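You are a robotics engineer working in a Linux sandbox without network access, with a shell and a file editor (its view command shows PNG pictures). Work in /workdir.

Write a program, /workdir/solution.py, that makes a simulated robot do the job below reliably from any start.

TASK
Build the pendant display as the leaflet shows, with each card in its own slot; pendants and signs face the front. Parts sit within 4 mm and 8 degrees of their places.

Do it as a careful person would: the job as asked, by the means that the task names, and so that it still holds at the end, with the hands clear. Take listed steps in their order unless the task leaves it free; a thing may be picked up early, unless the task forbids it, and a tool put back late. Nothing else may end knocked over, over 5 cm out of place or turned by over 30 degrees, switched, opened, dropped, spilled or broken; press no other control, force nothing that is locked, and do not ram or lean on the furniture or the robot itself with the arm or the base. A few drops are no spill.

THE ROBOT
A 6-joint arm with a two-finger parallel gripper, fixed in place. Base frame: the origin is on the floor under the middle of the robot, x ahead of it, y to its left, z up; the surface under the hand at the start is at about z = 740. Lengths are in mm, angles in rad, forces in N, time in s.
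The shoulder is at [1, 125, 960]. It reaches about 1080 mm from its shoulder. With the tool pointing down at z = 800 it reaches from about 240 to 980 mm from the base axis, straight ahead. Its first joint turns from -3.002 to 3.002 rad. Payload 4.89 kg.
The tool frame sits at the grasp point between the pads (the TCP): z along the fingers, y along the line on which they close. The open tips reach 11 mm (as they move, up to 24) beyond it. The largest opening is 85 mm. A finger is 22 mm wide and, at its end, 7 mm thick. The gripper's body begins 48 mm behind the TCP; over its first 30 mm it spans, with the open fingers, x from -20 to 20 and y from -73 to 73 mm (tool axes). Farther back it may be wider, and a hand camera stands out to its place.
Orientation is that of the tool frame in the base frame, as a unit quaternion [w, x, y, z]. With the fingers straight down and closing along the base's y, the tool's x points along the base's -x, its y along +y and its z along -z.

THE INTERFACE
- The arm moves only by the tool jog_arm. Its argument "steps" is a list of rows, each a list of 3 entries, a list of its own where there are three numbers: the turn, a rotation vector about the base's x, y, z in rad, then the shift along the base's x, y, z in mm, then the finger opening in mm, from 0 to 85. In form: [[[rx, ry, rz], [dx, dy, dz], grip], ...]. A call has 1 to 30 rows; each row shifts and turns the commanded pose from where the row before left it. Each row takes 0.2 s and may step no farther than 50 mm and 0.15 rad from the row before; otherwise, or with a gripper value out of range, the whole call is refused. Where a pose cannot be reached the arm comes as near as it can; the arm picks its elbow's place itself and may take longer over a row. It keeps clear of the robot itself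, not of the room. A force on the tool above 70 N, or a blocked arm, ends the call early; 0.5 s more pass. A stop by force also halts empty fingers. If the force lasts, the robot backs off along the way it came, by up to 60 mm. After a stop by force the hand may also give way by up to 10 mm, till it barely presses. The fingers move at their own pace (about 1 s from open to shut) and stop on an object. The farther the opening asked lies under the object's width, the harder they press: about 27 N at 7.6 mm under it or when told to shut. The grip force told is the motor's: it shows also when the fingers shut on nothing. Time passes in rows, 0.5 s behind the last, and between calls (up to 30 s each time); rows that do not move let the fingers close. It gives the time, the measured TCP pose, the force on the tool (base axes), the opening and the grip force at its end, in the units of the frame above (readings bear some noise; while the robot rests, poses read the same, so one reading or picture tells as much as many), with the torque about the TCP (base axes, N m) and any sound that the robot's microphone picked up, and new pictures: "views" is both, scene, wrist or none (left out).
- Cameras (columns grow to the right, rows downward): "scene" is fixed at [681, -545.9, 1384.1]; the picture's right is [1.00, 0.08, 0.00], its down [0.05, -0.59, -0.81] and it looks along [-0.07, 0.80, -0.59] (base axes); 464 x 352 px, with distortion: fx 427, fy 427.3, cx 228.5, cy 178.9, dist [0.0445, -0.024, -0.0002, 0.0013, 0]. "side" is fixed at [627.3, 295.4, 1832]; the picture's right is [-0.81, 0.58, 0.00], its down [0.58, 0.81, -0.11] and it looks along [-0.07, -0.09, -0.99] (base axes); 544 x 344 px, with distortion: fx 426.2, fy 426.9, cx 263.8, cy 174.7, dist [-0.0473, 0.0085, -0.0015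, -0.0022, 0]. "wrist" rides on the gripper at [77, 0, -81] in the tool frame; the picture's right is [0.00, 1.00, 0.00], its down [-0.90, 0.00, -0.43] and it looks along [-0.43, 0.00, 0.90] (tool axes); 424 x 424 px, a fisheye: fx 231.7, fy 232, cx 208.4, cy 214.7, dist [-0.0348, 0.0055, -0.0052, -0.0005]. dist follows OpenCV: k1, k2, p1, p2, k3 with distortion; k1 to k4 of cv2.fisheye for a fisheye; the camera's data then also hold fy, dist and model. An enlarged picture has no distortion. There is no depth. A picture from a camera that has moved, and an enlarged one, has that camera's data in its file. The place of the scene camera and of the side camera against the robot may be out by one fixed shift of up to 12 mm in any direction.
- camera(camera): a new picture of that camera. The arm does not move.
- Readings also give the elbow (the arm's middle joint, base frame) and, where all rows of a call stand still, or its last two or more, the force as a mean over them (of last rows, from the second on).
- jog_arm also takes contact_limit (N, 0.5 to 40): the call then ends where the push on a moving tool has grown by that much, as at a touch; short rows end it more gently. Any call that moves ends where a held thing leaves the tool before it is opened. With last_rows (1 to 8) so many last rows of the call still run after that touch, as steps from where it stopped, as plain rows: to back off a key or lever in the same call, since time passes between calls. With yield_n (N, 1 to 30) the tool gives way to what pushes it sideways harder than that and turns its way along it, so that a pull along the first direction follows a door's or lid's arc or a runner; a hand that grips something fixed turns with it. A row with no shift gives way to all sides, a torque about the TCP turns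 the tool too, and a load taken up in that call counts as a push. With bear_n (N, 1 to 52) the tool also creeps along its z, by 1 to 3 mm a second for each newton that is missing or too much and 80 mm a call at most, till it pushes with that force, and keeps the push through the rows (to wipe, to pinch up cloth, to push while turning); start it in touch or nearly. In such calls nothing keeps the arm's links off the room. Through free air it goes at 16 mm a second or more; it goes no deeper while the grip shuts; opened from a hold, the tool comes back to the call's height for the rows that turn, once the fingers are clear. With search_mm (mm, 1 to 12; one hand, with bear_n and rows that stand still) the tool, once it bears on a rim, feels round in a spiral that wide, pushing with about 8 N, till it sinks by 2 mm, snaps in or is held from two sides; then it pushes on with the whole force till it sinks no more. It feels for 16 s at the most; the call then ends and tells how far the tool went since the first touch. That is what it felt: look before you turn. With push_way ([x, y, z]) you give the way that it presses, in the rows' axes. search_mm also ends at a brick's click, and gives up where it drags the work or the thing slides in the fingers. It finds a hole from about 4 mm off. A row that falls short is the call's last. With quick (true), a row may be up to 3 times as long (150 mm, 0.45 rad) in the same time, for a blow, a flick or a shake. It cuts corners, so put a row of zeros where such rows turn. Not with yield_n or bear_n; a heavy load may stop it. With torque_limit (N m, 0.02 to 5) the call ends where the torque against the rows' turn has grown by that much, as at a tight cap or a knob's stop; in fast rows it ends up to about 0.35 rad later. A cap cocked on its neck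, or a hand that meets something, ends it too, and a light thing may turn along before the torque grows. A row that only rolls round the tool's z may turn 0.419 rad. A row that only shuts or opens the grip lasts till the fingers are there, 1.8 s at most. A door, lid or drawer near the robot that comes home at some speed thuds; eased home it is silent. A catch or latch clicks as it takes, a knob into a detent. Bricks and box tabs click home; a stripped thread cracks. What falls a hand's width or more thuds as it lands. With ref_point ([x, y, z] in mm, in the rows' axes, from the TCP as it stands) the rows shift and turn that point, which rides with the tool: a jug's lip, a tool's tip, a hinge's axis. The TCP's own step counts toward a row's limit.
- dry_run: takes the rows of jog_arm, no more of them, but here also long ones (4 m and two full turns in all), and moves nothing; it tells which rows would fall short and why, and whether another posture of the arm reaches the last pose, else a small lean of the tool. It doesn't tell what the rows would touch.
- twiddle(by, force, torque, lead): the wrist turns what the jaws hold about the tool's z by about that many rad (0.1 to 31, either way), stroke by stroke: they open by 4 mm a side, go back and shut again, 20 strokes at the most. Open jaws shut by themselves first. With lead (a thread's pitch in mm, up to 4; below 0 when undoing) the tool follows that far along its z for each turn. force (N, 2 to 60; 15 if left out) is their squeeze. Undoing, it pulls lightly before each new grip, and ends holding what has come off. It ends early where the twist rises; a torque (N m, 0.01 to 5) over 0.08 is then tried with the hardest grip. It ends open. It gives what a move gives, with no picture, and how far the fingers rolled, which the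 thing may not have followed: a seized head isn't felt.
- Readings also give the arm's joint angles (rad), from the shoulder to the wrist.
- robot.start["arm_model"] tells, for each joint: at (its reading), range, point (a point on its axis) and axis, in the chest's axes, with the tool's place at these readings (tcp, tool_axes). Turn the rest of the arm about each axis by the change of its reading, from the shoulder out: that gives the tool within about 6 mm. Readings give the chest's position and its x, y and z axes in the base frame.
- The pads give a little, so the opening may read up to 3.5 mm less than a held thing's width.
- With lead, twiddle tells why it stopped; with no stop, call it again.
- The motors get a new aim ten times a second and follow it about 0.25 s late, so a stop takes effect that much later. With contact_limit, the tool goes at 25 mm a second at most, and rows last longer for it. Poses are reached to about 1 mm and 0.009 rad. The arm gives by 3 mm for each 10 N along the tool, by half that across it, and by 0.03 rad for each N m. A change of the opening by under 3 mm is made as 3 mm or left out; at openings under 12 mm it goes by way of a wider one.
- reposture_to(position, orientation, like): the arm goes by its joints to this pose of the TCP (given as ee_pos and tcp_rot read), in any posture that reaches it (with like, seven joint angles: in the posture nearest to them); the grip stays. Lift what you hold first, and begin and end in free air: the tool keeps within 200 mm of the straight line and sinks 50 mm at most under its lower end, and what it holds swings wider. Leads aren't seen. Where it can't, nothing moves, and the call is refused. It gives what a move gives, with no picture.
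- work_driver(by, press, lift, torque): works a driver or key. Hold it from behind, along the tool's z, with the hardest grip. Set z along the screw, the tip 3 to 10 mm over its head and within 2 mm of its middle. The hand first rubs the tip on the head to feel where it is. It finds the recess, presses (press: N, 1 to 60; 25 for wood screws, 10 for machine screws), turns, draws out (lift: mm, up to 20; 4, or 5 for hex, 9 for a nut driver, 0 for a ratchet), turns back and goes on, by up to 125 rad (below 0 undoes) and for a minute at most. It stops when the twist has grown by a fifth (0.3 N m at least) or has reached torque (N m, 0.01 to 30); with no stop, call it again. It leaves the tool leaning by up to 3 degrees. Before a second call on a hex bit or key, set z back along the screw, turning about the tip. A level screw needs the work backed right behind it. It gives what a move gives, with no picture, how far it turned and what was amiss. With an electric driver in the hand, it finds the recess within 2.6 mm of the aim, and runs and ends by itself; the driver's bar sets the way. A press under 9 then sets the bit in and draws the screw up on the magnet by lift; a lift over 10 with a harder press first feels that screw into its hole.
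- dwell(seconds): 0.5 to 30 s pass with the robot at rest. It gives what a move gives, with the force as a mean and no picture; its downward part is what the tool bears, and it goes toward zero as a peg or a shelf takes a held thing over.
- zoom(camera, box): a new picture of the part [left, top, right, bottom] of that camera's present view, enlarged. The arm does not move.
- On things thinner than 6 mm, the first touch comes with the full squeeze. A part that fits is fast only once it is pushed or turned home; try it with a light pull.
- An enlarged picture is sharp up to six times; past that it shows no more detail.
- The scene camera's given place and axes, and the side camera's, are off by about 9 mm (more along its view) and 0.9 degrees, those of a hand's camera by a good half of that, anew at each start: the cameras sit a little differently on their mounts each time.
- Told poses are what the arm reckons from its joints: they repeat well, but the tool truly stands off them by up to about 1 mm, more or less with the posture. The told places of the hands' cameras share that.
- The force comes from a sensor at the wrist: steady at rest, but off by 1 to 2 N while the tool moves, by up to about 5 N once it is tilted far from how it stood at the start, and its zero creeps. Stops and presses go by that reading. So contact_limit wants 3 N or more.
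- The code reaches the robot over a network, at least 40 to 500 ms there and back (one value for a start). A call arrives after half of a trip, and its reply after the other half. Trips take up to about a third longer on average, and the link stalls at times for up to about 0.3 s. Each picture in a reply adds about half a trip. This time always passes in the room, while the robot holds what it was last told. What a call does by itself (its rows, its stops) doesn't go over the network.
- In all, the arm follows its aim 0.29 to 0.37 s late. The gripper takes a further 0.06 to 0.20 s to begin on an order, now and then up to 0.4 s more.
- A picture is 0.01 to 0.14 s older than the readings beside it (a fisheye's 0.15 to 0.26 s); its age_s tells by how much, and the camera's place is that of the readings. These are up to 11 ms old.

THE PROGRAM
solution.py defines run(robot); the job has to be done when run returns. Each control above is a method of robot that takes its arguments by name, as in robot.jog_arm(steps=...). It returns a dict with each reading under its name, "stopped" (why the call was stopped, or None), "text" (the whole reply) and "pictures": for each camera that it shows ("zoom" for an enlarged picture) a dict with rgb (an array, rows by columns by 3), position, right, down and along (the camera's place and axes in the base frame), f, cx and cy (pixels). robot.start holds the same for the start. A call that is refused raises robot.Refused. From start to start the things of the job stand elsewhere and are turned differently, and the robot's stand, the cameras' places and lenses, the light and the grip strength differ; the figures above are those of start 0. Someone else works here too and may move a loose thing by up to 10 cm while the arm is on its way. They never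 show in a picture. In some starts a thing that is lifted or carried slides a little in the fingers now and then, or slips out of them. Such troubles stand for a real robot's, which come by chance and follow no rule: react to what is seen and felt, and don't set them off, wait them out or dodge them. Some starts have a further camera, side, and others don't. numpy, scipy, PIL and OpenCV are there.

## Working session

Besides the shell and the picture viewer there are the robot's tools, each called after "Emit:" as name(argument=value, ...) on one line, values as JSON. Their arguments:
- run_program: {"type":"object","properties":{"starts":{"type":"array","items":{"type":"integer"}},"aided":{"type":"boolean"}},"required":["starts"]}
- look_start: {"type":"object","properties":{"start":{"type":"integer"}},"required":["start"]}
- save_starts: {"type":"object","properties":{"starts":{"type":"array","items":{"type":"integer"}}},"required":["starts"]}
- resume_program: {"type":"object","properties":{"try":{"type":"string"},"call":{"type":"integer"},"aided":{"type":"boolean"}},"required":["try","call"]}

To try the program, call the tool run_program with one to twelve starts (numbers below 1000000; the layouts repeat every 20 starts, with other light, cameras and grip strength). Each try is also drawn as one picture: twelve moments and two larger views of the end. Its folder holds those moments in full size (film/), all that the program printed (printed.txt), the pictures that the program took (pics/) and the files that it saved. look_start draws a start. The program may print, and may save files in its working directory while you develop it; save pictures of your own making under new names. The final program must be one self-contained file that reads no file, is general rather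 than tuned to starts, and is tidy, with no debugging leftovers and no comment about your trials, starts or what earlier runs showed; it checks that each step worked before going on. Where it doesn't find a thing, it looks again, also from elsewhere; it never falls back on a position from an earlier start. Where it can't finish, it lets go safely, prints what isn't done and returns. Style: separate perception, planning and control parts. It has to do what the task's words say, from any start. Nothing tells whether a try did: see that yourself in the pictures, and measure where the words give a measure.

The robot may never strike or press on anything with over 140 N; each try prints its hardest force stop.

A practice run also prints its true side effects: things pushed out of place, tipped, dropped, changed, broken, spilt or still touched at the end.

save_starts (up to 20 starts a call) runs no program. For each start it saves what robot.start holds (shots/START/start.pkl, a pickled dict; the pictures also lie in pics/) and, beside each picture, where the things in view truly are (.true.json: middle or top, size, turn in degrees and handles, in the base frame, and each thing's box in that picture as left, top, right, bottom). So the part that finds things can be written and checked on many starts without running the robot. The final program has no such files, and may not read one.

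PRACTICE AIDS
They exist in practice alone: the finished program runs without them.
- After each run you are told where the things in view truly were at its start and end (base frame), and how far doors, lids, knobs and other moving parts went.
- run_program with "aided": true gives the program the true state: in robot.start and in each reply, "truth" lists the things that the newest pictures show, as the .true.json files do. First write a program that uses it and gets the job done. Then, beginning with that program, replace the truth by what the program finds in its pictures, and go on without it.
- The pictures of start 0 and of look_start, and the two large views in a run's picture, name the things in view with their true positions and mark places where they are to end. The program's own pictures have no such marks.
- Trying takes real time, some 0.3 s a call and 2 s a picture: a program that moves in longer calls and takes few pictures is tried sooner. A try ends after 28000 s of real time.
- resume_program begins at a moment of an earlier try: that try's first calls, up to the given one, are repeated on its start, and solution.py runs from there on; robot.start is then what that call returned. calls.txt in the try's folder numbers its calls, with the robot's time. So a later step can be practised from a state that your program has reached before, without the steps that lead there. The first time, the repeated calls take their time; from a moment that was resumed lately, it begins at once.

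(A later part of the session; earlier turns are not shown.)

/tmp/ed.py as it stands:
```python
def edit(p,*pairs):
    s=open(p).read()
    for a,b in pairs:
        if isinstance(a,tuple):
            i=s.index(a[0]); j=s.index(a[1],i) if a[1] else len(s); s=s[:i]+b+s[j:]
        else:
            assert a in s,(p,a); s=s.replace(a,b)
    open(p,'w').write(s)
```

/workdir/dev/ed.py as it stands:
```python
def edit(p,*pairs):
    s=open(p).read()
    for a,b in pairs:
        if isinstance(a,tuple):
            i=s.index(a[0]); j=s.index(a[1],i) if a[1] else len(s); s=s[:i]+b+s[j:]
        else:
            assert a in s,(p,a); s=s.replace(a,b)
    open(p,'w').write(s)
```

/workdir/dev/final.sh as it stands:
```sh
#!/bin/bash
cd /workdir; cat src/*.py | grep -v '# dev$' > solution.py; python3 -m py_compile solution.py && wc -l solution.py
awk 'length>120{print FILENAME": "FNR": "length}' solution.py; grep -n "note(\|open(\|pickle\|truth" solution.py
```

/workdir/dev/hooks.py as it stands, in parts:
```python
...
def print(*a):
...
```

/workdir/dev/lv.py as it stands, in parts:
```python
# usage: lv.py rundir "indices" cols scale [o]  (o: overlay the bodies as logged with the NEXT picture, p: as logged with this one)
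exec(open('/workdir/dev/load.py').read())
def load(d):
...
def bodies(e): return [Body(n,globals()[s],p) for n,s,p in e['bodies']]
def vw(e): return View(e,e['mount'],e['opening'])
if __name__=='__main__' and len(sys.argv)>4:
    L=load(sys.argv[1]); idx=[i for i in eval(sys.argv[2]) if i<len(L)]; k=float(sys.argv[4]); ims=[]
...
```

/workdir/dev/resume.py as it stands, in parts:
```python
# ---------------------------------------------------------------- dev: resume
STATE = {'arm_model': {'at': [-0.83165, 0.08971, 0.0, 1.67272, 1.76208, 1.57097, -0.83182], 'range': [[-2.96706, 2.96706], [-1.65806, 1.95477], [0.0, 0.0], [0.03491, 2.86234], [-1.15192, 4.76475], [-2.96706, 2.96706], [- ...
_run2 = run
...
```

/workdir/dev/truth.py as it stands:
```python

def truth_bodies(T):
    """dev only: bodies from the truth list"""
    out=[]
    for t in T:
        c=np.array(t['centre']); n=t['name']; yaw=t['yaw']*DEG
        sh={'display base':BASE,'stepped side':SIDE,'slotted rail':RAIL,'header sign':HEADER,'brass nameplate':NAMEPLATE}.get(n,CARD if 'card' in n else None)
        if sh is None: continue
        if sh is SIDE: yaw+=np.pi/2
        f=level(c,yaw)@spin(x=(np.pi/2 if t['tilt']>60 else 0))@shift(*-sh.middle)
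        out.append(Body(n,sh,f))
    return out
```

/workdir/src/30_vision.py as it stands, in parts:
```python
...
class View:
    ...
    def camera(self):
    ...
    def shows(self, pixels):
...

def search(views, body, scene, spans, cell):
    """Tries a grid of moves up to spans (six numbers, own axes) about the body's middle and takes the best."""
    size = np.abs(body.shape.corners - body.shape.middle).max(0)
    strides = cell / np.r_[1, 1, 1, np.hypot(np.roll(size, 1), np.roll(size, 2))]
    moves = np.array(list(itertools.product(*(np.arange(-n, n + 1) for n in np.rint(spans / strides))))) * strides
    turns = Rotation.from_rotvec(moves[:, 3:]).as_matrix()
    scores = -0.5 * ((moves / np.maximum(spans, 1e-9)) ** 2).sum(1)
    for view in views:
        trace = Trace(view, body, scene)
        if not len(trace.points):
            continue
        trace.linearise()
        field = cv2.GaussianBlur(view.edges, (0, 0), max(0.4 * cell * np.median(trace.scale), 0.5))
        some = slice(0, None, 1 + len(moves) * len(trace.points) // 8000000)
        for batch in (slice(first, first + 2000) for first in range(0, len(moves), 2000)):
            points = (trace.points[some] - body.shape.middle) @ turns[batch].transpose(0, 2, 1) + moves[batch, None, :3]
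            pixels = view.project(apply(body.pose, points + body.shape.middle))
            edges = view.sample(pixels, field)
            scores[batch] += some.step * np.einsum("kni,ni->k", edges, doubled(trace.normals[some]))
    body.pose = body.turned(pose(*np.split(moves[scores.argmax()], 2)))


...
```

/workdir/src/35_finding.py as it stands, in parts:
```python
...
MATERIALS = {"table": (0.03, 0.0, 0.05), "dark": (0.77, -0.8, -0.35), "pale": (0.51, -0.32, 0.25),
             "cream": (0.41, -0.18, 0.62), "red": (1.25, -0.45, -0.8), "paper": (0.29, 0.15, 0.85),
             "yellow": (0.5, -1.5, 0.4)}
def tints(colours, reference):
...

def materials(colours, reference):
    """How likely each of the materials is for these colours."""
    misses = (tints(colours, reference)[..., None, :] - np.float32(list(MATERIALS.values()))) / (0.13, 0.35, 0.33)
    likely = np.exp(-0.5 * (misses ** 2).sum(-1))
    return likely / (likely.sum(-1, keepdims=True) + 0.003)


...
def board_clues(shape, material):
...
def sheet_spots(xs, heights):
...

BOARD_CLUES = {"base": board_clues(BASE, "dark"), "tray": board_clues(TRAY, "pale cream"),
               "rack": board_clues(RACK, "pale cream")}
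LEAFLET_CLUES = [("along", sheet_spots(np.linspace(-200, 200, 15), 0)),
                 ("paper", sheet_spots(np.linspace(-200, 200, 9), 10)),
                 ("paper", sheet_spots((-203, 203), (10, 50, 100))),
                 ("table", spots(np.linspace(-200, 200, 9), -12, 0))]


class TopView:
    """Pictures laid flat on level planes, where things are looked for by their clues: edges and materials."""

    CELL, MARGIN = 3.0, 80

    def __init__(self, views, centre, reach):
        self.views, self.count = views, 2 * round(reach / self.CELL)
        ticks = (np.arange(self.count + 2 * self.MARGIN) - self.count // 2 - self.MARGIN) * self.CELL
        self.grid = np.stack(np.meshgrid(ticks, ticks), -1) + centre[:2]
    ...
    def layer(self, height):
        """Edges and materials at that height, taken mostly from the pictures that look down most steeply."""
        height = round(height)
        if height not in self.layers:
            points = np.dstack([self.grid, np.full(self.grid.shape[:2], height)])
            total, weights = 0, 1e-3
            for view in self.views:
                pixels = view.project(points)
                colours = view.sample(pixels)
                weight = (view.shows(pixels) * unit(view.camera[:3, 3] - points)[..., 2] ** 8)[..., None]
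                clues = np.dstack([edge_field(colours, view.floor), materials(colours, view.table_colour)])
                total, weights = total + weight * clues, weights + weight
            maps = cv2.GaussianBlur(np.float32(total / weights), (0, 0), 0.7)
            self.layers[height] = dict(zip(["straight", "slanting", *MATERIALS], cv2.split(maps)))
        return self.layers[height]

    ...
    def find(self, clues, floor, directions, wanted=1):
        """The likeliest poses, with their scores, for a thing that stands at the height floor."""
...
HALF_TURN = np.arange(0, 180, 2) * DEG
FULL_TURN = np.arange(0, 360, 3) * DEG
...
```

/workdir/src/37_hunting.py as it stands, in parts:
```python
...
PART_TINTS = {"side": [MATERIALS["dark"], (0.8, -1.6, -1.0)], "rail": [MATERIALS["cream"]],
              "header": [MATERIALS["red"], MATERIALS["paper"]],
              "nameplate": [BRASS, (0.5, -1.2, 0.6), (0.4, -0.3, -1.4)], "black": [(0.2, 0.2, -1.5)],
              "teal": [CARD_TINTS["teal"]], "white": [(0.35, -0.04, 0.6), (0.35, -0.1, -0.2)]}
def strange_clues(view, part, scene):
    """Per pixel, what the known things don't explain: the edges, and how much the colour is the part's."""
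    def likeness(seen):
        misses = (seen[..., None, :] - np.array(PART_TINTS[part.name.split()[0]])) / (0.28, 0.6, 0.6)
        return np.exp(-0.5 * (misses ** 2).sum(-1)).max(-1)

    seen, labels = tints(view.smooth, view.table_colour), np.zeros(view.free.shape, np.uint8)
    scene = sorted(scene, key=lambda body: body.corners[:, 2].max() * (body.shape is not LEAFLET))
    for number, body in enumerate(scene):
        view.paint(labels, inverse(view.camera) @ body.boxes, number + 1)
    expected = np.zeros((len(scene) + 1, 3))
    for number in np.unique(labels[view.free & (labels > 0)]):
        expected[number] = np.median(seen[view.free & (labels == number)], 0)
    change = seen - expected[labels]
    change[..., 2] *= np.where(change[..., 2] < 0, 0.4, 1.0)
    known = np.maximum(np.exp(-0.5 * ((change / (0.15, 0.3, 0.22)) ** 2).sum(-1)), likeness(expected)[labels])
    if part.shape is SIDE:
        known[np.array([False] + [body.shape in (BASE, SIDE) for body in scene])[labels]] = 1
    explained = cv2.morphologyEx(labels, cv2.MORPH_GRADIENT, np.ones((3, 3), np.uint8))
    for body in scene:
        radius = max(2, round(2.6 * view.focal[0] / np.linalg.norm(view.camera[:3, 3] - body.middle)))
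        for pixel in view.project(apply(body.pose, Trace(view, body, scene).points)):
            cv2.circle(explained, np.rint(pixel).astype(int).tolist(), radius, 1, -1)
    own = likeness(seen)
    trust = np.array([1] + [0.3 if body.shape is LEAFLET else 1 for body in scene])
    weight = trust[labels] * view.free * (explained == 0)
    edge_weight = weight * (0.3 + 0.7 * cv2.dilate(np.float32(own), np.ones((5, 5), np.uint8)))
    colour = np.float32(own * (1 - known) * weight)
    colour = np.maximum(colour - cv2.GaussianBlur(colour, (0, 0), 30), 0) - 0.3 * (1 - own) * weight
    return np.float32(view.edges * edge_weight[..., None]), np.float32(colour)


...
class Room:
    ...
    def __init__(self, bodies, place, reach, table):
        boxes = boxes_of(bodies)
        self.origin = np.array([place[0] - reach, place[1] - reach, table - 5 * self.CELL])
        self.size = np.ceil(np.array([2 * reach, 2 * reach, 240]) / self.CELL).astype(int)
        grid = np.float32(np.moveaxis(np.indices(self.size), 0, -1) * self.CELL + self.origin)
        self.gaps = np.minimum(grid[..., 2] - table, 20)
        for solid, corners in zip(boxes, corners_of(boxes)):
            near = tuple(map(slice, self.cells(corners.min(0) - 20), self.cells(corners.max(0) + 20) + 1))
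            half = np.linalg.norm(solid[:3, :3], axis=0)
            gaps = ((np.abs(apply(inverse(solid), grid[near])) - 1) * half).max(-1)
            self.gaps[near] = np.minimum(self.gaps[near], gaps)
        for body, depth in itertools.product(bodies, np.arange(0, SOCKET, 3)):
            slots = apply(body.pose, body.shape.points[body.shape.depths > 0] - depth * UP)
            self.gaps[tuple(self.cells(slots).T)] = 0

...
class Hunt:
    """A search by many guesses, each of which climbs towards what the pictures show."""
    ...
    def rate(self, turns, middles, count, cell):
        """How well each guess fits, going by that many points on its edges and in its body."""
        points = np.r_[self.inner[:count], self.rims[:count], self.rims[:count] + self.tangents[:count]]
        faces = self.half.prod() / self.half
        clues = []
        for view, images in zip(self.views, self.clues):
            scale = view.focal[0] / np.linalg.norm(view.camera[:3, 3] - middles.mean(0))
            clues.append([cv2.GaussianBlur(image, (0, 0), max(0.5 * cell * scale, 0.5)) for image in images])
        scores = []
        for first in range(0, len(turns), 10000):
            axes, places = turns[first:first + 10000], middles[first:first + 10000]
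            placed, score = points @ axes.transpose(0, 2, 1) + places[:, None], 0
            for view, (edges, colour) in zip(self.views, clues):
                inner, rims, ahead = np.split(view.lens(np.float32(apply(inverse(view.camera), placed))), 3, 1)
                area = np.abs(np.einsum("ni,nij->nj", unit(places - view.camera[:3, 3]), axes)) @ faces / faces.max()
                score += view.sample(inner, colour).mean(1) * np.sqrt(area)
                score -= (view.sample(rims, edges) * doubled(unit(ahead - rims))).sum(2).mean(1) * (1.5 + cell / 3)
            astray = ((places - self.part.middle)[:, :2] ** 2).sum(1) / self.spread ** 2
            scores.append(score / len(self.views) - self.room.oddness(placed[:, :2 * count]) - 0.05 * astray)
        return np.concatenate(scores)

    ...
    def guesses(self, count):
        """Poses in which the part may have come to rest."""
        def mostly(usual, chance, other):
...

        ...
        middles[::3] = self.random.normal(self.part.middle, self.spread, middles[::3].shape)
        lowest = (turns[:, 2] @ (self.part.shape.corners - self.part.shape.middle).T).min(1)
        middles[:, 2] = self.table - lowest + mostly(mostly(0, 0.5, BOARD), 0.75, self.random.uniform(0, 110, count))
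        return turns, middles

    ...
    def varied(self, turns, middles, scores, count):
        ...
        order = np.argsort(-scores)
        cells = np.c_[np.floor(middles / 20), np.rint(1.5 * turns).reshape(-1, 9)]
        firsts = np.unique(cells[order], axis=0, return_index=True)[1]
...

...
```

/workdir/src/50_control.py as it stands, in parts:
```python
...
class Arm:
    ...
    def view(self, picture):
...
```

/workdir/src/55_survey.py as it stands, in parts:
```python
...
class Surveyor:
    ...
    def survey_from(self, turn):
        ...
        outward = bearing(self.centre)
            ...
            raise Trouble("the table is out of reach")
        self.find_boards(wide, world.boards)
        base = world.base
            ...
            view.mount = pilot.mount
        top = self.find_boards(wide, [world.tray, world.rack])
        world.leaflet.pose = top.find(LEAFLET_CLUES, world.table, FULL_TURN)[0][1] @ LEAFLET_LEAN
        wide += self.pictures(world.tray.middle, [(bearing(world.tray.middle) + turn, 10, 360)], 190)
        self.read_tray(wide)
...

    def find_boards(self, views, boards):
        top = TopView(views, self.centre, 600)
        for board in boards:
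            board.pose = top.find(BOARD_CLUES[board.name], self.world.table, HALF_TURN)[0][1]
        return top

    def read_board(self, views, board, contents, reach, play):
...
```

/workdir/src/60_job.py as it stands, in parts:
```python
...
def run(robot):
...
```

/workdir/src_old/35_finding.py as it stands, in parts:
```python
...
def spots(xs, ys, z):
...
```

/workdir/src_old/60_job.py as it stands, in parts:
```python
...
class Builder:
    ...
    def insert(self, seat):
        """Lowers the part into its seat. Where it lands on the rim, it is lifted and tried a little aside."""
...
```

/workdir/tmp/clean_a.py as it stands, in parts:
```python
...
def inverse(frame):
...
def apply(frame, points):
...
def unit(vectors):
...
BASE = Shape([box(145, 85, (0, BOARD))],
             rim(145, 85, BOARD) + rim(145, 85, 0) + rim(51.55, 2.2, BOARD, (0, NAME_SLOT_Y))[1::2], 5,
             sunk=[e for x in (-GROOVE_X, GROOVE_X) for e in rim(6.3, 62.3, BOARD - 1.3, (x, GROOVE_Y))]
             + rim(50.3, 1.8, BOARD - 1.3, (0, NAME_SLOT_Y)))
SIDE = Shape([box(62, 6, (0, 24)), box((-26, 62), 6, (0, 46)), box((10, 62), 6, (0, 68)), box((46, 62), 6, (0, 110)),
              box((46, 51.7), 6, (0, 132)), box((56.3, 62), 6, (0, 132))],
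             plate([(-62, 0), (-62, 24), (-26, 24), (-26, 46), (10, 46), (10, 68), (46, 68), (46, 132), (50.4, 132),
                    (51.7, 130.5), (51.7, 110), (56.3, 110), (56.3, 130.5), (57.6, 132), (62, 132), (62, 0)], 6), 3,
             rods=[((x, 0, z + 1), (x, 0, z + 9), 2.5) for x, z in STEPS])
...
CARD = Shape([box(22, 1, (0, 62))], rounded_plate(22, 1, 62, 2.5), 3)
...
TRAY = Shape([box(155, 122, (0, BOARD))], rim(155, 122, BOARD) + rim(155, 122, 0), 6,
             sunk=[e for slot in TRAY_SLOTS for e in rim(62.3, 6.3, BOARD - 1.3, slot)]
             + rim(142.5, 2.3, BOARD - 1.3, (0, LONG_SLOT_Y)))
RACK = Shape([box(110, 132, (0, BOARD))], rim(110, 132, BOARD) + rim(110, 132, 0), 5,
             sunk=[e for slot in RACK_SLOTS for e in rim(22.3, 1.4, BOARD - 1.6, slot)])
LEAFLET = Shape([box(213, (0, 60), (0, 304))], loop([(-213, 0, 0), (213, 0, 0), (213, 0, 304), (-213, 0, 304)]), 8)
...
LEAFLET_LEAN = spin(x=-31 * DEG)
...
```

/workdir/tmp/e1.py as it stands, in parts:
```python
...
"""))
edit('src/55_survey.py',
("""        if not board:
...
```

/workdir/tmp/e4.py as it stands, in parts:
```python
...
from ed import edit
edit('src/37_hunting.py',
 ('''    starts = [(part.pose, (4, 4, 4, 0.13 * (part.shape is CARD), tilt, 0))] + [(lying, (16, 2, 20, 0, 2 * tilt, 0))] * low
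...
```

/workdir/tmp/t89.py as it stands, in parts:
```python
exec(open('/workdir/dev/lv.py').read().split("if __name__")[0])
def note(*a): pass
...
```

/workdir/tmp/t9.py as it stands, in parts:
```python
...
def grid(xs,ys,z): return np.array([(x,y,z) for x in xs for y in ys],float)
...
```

View /workdir/runs/031_start70/film.png

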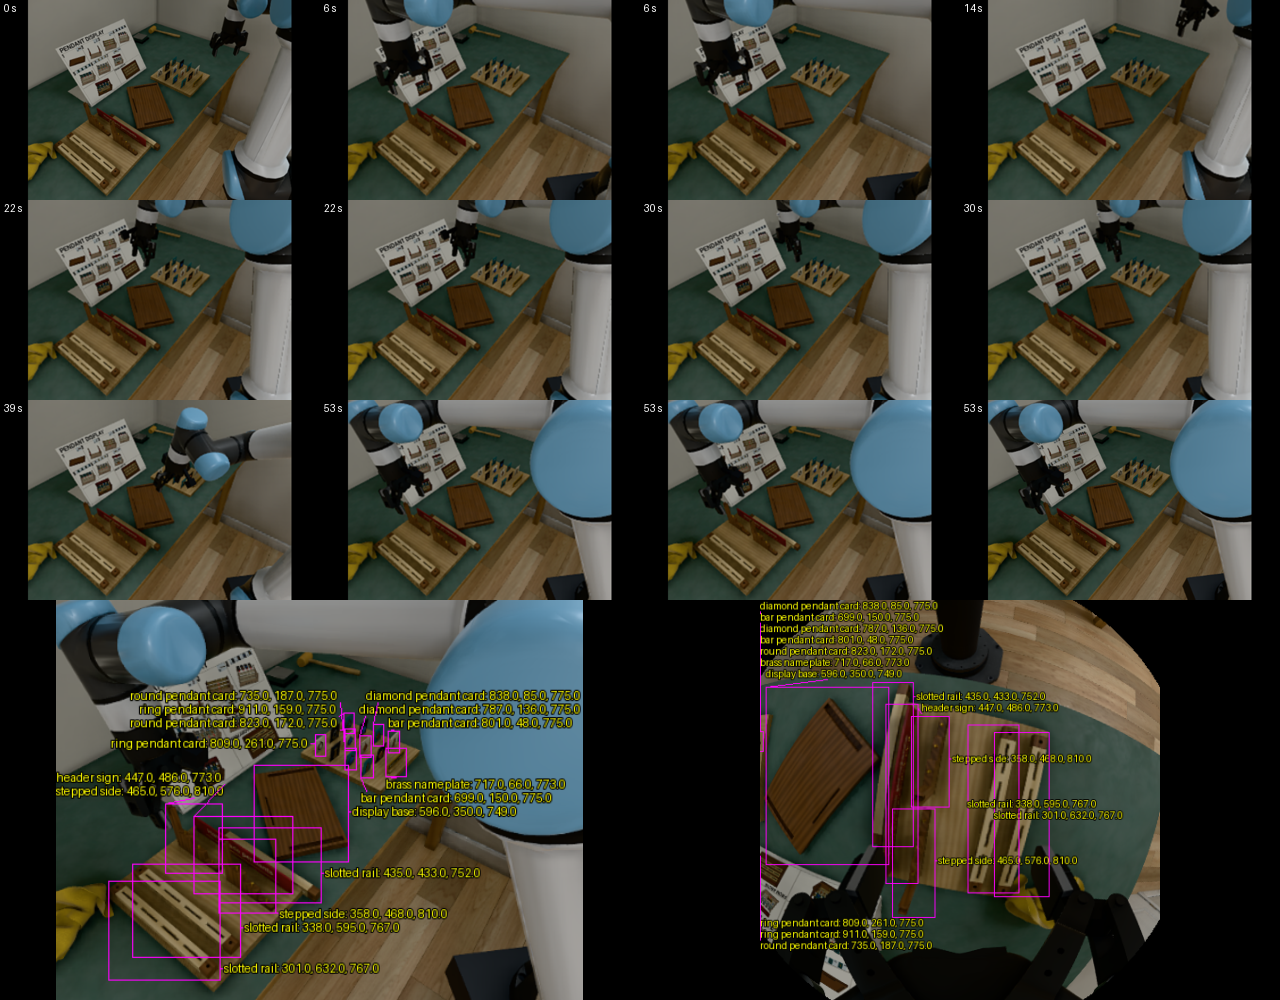

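```bash
cd /workdir; cat runs/031_start70/pics/003_wrist.json; echo; cat runs/031_start70/pics/011_zoom.json; echo; cat dev/load.py; ls -la runs/031_start6*/log.pkl; ls -la --time-style=full-iso runs/ | tail -12; cat /sys/fs/cgroup/memory.events /sys/fs/cgroup/memory.max /sys/fs/cgroup/memory.peak 2>/dev/null
```

```text
{"position": [289.8, 498.6, 1166.0], "right": [-0.475, 0.88, -0.0038], "down": [0.7956, 0.4313, 0.4255], "along": [0.3761, 0.1991, -0.9049], "f": 231.7, "cx": 208.4, "cy": 214.7, "fy": 232.0, "dist": [-0.0348, 0.0055, -0.0052, -0.0005], "model": "fisheye", "age_s": 0.222}
{"position": [564.7, 428.2, 1111.2], "right": [0.898, 0.4398, 0.0024], "down": [0.4297, -0.8785, 0.2087], "along": [0.0939, -0.1863, -0.978], "f": 387.3, "cx": 211.0, "cy": 220.8, "age_s": 0.213}
import glob,pickle,sys
sys.path.insert(0,'/workdir/dev')
for _f in sorted(glob.glob('/workdir/src/*.py')): exec(compile(open(_f).read(),_f,'exec'))
from show import show, bright
np.set_printoptions(precision=3,suppress=True,linewidth=170)
def overlay(view,bodies,scene=(),k=2,match=True):
    im=cv2.resize(bright(view.rgb),None,fx=k,fy=k,interpolation=cv2.INTER_CUBIC)
    for b in bodies:
        t=Trace(view,b,list(scene)+list(bodies))
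        if not len(t.points): continue
        t.linearise(); t.match(0.3)
        for p,o,s,sp in zip(t.pixels,t.offsets,t.strength,t.spread):
            ok=abs(o)<sp and s>0.3
            cv2.circle(im,tuple(int(round(((c+0.5)*k-0.5)*16)) for c in p),18,(0,255,0) if ok else (255,0,255),-1,cv2.LINE_AA,4)
    return im
def rect(view,T,ax,ay,org,xr,yr,res,grid=10):
    xs=np.arange(xr[0],xr[1],res); ys=np.arange(yr[1],yr[0],-res)
    P=np.array(org)+xs[None,:,None]*np.array(ax)+ys[:,None,None]*np.array(ay)
    uv=view.project(apply(T,P)).astype(np.float32)
    im=cv2.remap(bright(view.rgb),uv[...,0],uv[...,1],cv2.INTER_CUBIC)
    if grid:
        for x in range(int(np.ceil(xr[0]/grid))*grid,int(xr[1]),grid):
            c=min(int(round((x-xr[0])/res)),len(xs)-1); im[::4,c]=(0,0,255); cv2.putText(im,str(x),(c+2,10),0,0.35,(0,0,255),1)
        for y in range(int(np.ceil(yr[0]/grid))*grid,int(yr[1]),grid):
            c=min(int(round((yr[1]-y)/res)),len(ys)-1); im[c,::4]=(0,0,255); cv2.putText(im,str(y),(2,c-2),0,0.35,(0,0,255),1)
    return im
exec(open('/workdir/dev/truth.py').read())
import time,json
def truth(k):
    T=[]
    for f in glob.glob('/workdir/shots/%s/pics/*.true.json'%(int(k)%20)):
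        j=json.load(open(f)); j=j if isinstance(j,list) else j.get('things',j)
        T+=[t for t in j if t['centre'] not in [u['centre'] for u in T]]
    return truth_bodies(T)
-rw-r--r-- 1 agent agent 31155703 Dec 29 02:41 runs/031_start62/log.pkl
-rw-r--r-- 1 agent agent 45164787 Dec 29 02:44 runs/031_start63/log.pkl
-rw-r--r-- 1 agent agent 35767158 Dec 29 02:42 runs/031_start64/log.pkl
-rw-r--r-- 1 agent agent 40247035 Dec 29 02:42 runs/031_start65/log.pkl
-rw-r--r-- 1 agent agent 39498248 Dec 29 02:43 runs/031_start66/log.pkl
-rw-r--r-- 1 agent agent 40185593 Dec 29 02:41 runs/031_start67/log.pkl
-rw-r--r-- 1 agent agent 45727988 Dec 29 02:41 runs/031_start68/log.pkl
-rw-r--r-- 1 agent agent 37281655 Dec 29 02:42 runs/031_start69/log.pkl
drwxr-xr-x   4 agent agent 4096 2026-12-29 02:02:23.674754647 +0000 030_start104
drwxr-xr-x   4 agent agent 4096 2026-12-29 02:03:30.950757106 +0000 030_start7
drwxr-xr-x   4 agent agent 4096 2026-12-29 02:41:44.506840934 +0000 031_start62
drwxr-xr-x   4 agent agent 4096 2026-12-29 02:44:46.222847575 +0000 031_start63
drwxr-xr-x   4 agent agent 4096 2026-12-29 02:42:25.926842448 +0000 031_start64
drwxr-xr-x   4 agent agent 4096 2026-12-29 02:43:13.030844169 +0000 031_start65
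drwxr-xr-x   4 agent agent 4096 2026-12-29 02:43:43.190845272 +0000 031_start66
drwxr-xr-x   4 agent agent 4096 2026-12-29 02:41:51.806841201 +0000 031_start67
drwxr-xr-x   4 agent agent 4096 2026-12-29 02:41:39.918840766 +0000 031_start68
drwxr-xr-x   4 agent agent 4096 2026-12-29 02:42:54.170843480 +0000 031_start69
drwxr-xr-x   4 agent agent 4096 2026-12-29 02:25:25.454805150 +0000 031_start70
drwxr-xr-x   4 agent agent 4096 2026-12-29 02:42:33.114842710 +0000 031_start71
```

```bash
cd /workdir; cat /sys/fs/cgroup/memory/memory.max_usage_in_bytes; python3 - <<'E'
import sys; sys.path.insert(0,'dev')
from ed import edit
edit('src/30_vision.py',
 ('''        for batch in (slice(first, first + 2000) for first in range(0, len(moves), 2000)):
''','''        for batch in batches(len(moves), len(trace.points[some])):
'''),
 ('''def search(views, body, scene, spans, cell):''','''def batches(count, points):
    """Slices of count guesses, each with that many points, that are small enough to spare the memory."""
    size = 1 + 100000 // points
    return [slice(first, first + size) for first in range(0, count, size)]


def search(views, body, scene, spans, cell):'''))
edit('src/35_finding.py',
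 ('''    misses = (tints(colours, reference)[..., None, :] - np.float32(list(MATERIALS.values()))) / (0.13, 0.35, 0.33)
    likely = np.exp(-0.5 * (misses ** 2).sum(-1))
''','''    seen, spread = tints(colours, reference), np.float32((0.13, 0.35, 0.33))
    likely = np.dstack([likeness(seen, tint, spread) for tint in np.float32(list(MATERIALS.values()))])
'''),
 ('''def materials(colours, reference):''','''def likeness(seen, wanted, spread):
    """How near tints are to the wanted ones, from 0 to 1."""
    return np.exp(-0.5 * (((seen - wanted) / spread) ** 2).sum(-1))


def materials(colours, reference):'''),
 ('''                weight = (view.shows(pixels) * unit(view.camera[:3, 3] - points)[..., 2] ** 8)[..., None]
''','''                weight = np.float32(view.shows(pixels) * unit(view.camera[:3, 3] - points)[..., 2] ** 8)[..., None]
'''),
 ('cv2.GaussianBlur(np.float32(total / weights), (0, 0), 0.7)','cv2.GaussianBlur(total / weights, (0, 0), 0.7)'))
edit('src/37_hunting.py',
 ('''    def likeness(seen):
        misses = (seen[..., None, :] - np.array(PART_TINTS[part.name.split()[0]])) / (0.28, 0.6, 0.6)
        return np.exp(-0.5 * (misses ** 2).sum(-1)).max(-1)
''','''    def like_part(seen):
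        return np.max([likeness(seen, tint, (0.28, 0.6, 0.6)) for tint in PART_TINTS[part.name.split()[0]]], 0)
'''),
 ('np.maximum(np.exp(-0.5 * ((change / (0.15, 0.3, 0.22)) ** 2).sum(-1)), likeness(expected)[labels])','np.maximum(likeness(change, 0, (0.15, 0.3, 0.22)), like_part(expected)[labels])'),
 ('own = likeness(seen)','own = like_part(seen)'),
 ('''        grid = np.float32(np.moveaxis(np.indices(self.size), 0, -1) * self.CELL + self.origin)
        self.gaps = np.minimum(grid[..., 2] - table, 20)
''','''        ticks = [np.float32(start + self.CELL * np.arange(count)) for start, count in zip(self.origin, self.size)]
        self.gaps = np.full(self.size, np.minimum(ticks[2] - table, 20), np.float32)
'''),
 ('''            half = np.linalg.norm(solid[:3, :3], axis=0)
            gaps = ((np.abs(apply(inverse(solid), grid[near])) - 1) * half).max(-1)
''','''            grid = np.stack(np.meshgrid(*(tick[span] for tick, span in zip(ticks, near)), indexing="ij"), -1)
            gaps = ((np.abs(apply(inverse(solid), grid)) - 1) * np.linalg.norm(solid[:3, :3], axis=0)).max(-1)
'''),
 ('''        for first in range(0, len(turns), 10000):
            axes, places = turns[first:first + 10000], middles[first:first + 10000]
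''','''        for batch in batches(len(turns), len(points)):
            axes, places = turns[batch], middles[batch]
'''),
 ('''        lowest = (turns[:, 2] @ (self.part.shape.corners - self.part.shape.middle).T).min(1)
''','''        offsets = self.part.shape.corners - self.part.shape.middle
        lowest = functools.reduce(np.minimum, (turns[:, 2] @ offset for offset in offsets))
'''))
E
time python3 tmp/t108.py runs/031_start70; ls tmp | tail -40; grep -l "Hunt(" tmp/*.py | tail
```

```text
4003954688
look (97, 461, 97) 0.6
look (105, 498, 111) 0.6
look (109, 502, 114) 0.7
look (144, 608, 211) 3.0
look (144, 608, 211) 3.0
look (144, 608, 211) 3.0
look (259, 720, 286) 11.3
search peak+ 24 MB; base 97 (259, 720, 286)
find_rails peak+ 44 MB; base 109 (318, 780, 345)
look (274, 736, 345) 30.6
out of pictures
(270, 732, 345) [('rail', array([337., 596., 767.])), ('rail', array([300., 633., 767.])), ('rail', array([434., 433., 753.]))]
t6.py
t60.py
t61.py
t62.py
t63.py
t64.py
t65.py
t66.py
t7.py
t70.py
t71.py
t72.py
t73.py
t74.py
t75.py
t76.py
t77.py
t78.py
t8.py
t80.pkl
t80.py
t81.pkl
t81.py
t82.py
t83.py
t84.py
t84old.py
t85.py
t86.py
t87.py
t88.py
t89.py
t9.py
t90.py
t91.py
t92.py
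t93.py
t94.py
t95.py
t96.py
tmp/clean_a.py
tmp/t23.py
tmp/t24.py
tmp/t29.py
tmp/t43.py
tmp/t45.py
real	0m30.364s
user	0m30.122s
sys	0m0.637s
```

```bash
cd /workdir; python3 - <<'E'
import sys; sys.path.insert(0,'dev')
from ed import edit
edit('src/55_survey.py',
 ('''        top = self.find_boards(wide, [world.tray, world.rack])
        world.leaflet.pose = top.find(LEAFLET_CLUES, world.table, FULL_TURN)[0][1] @ LEAFLET_LEAN
''','''        self.find_roughly(wide, [world.tray, world.rack, world.leaflet])
'''),
 ('self.find_boards(wide, world.boards)','self.find_roughly(wide, world.boards)'),
 ('''    def find_boards(self, views, boards):
        top = TopView(views, self.centre, 600)
        for board in boards:
            board.pose = top.find(BOARD_CLUES[board.name], self.world.table, HALF_TURN)[0][1]
        return top
''','''    def find_roughly(self, views, bodies):
        top = TopView(views, self.centre, 600)
        for body in bodies:
            directions, lean = (FULL_TURN, LEAFLET_LEAN) if body.shape is LEAFLET else (HALF_TURN, np.eye(4))
            body.pose = top.find(CLUES[body.name], self.world.table, directions)[0][1] @ lean
'''))
edit('src/35_finding.py',
 (('BOARD_CLUES = {','class TopView'),'''CLUES = {"base": board_clues(BASE, "dark"),
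         "tray": board_clues(TRAY, "pale cream"),
         "rack": board_clues(RACK, "pale cream"),
         "leaflet": [("along", sheet_spots(np.linspace(-200, 200, 15), 0)),
                     ("paper", sheet_spots(np.linspace(-200, 200, 9), 10)),
                     ("paper", sheet_spots((-203, 203), (10, 50, 100))),
                     ("table", spots(np.linspace(-200, 200, 9), -12, 0))]}


'''))
E
grep -n "BOARD_CLUES\|LEAFLET_CLUES\|find_boards" src/*.py dev/*.py; time python3 tmp/t108.py runs/031_start70; grep -n "hunt" runs/031_start63/notes.txt | cut -c1-200; grep -n "TROUBLE\|SHORT\|DETOUR\|FAILED" runs/031_*/notes.txt | cut -c1-200
```

```text
look (96, 460, 97) 0.7
look (105, 498, 111) 0.7
look (114, 508, 114) 0.7
look (133, 597, 207) 3.1
look (133, 597, 207) 3.2
look (133, 597, 207) 3.2
look (141, 602, 289) 11.7
search peak+ 24 MB; base 38 (170, 632, 289)
find_rails peak+ 44 MB; base 50 (256, 718, 289)
look (213, 675, 289) 31.2
out of pictures
(209, 671, 289) [('rail', array([337., 596., 767.])), ('rail', array([300., 633., 767.])), ('rail', array([434., 433., 753.]))]
51:[77|33] hunt [((1.64), [429.0, 329.0, 810.0]), ((1.56), [429.0, 329.0, 810.0]), ((1.23), [428.0, 330.0, 825.0])]
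53:[82|35] hunt [((1.57), [429.0, 329.0, 810.0]), ((1.3), [428.0, 330.0, 825.0]), ((1.11), [419.0, 326.0, 806.0])]
226:[307|115] hunt [((1.42), [882.0, -89.0, 775.0]), ((1.4), [882.0, -89.0, 775.0]), ((1.39), [882.0, -89.0, 775.0])]
341:[433|156] hunt [((1.66), [567.0, 83.0, 808.0]), ((1.65), [567.0, 83.0, 808.0]), ((1.63), [567.0, 83.0, 808.0])]
runs/031_start63/notes.txt:48:[63|25] TROUBLE the part slipped out of the fingers
runs/031_start63/notes.txt:224:[293|107] TROUBLE the part slipped out of the fingers
runs/031_start63/notes.txt:337:[419|148] TROUBLE the part slipped out of the fingers
runs/031_start66/notes.txt:105:[134|53] TROUBLE the rail is not where it was
real	0m30.834s
user	0m30.657s
sys	0m0.658s
```

```bash
cd /workdir; cat > tmp/t109.py <<'E'
import sys
src=sys.argv[1]; sys.argv=sys.argv[:1]
exec(open('/workdir/dev/lv.py').read().split("if __name__")[0].replace("exec(open('/workdir/dev/load.py').read())","exec(open('/workdir/dev/load.py').read().replace('/workdir/src/','/workdir/%s/'))"%src))
import resource,tracemalloc
def note(*a): print(*a)
L=pickle.load(open('runs/031_start63/log.pkl','rb'))
for last,name,shape,frame,spread in ((33,'side',SIDE,None,140),(115,'teal ring card',CARD,None,42)):
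    E=[dict(e,rgb=cv2.imdecode(e['rgb'],1)) for e in L[last-7:last+1] if e.get('model')=='fisheye']
    scene=bodies(L[last]); prev=[e for e in L[:last] if any(b[0]==name and not any(np.allclose(b[2],x.pose,atol=8) for x in scene) for b in e['bodies'])][-1]
    part=[b for b in bodies(prev) if b.name==name and not any(np.allclose(b.pose,x.pose,atol=8) for x in scene)][0]
    tracemalloc.start(); t=time.time()
    Hunt([vw(e) for e in E],part,scene,740.,spread).run()
    print(len(E),'peak',tracemalloc.get_traced_memory()[1]>>20,'%.1fs'%(time.time()-t)); tracemalloc.stop()
E
python3 tmp/t109.py bak_src_030; python3 tmp/t109.py src
```

```text
hunt [(np.float64(1.29), [428.0, 330.0, 825.0]), (np.float64(1.09), [449.0, 290.0, 829.0]), (np.float64(1.08), [413.0, 258.0, 774.0])]
4 peak 209 21.5s
hunt [(np.float64(1.5), [882.0, -89.0, 774.0]), (np.float64(1.49), [882.0, -89.0, 774.0]), (np.float64(1.46), [882.0, -89.0, 774.0])]
4 peak 198 17.7s
hunt [(np.float64(1.29), [428.0, 330.0, 825.0]), (np.float64(1.09), [449.0, 290.0, 829.0]), (np.float64(1.08), [413.0, 258.0, 774.0])]
4 peak 187 21.0s
hunt [(np.float64(1.5), [882.0, -89.0, 774.0]), (np.float64(1.49), [882.0, -89.0, 774.0]), (np.float64(1.46), [882.0, -89.0, 774.0])]
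4 peak 168 17.4s
```

```bash
cd /workdir; python3 - <<'E'
import sys; sys.path.insert(0,'dev')
from ed import edit
edit('src/37_hunting.py',
 ('cells = np.c_[np.floor(middles / 20), np.rint(1.5 * turns).reshape(-1, 9)]','cells = np.c_[np.int16(np.floor(middles / 20)), np.int16(np.rint(1.5 * turns)).reshape(-1, 9)]'))
E
python3 tmp/t109.py src; dev/final.sh; rm -rf bak_src_032; cp -r src bak_src_032; python3 - <<'E'
# names that are used but never defined, and definitions that are never used
import ast,builtins,re
s=open('/workdir/solution.py').read(); t=ast.parse(s)
defs=set(dir(builtins))
for n in ast.walk(t):
    if isinstance(n,(ast.FunctionDef,ast.ClassDef)): defs.add(n.name)
    elif isinstance(n,ast.Name) and isinstance(n.ctx,ast.Store): defs.add(n.id)
    elif isinstance(n,ast.arg): defs.add(n.arg)
    elif isinstance(n,ast.alias): defs.add((n.asname or n.name).split('.')[0])
    elif isinstance(n,ast.ExceptHandler) and n.name: defs.add(n.name)
print('undefined',{n.id for n in ast.walk(t) if isinstance(n,ast.Name) and n.id not in defs})
print('unused',[d for d in defs-set(dir(builtins)) if len(re.findall(r'\b%s\b'%d,s))<2])
for f in ast.walk(t):
    if isinstance(f,ast.FunctionDef):
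        st={n.id for n in ast.walk(f) if isinstance(n,ast.Name) and isinstance(n.ctx,ast.Store)}|{a.arg for a in f.args.args}
        ld={n.id for n in ast.walk(f) if isinstance(n,ast.Name) and isinstance(n.ctx,ast.Load)}
        if st-ld-{'_','self'}: print(f.name,st-ld-{'_','self'})
E
```

```text
hunt [(np.float64(1.29), [428.0, 330.0, 825.0]), (np.float64(1.09), [449.0, 290.0, 829.0]), (np.float64(1.08), [413.0, 258.0, 774.0])]
4 peak 103 20.5s
hunt [(np.float64(1.5), [882.0, -89.0, 774.0]), (np.float64(1.49), [882.0, -89.0, 774.0]), (np.float64(1.46), [882.0, -89.0, 774.0])]
4 peak 93 17.0s
2577 solution.py
undefined set()
unused []
```

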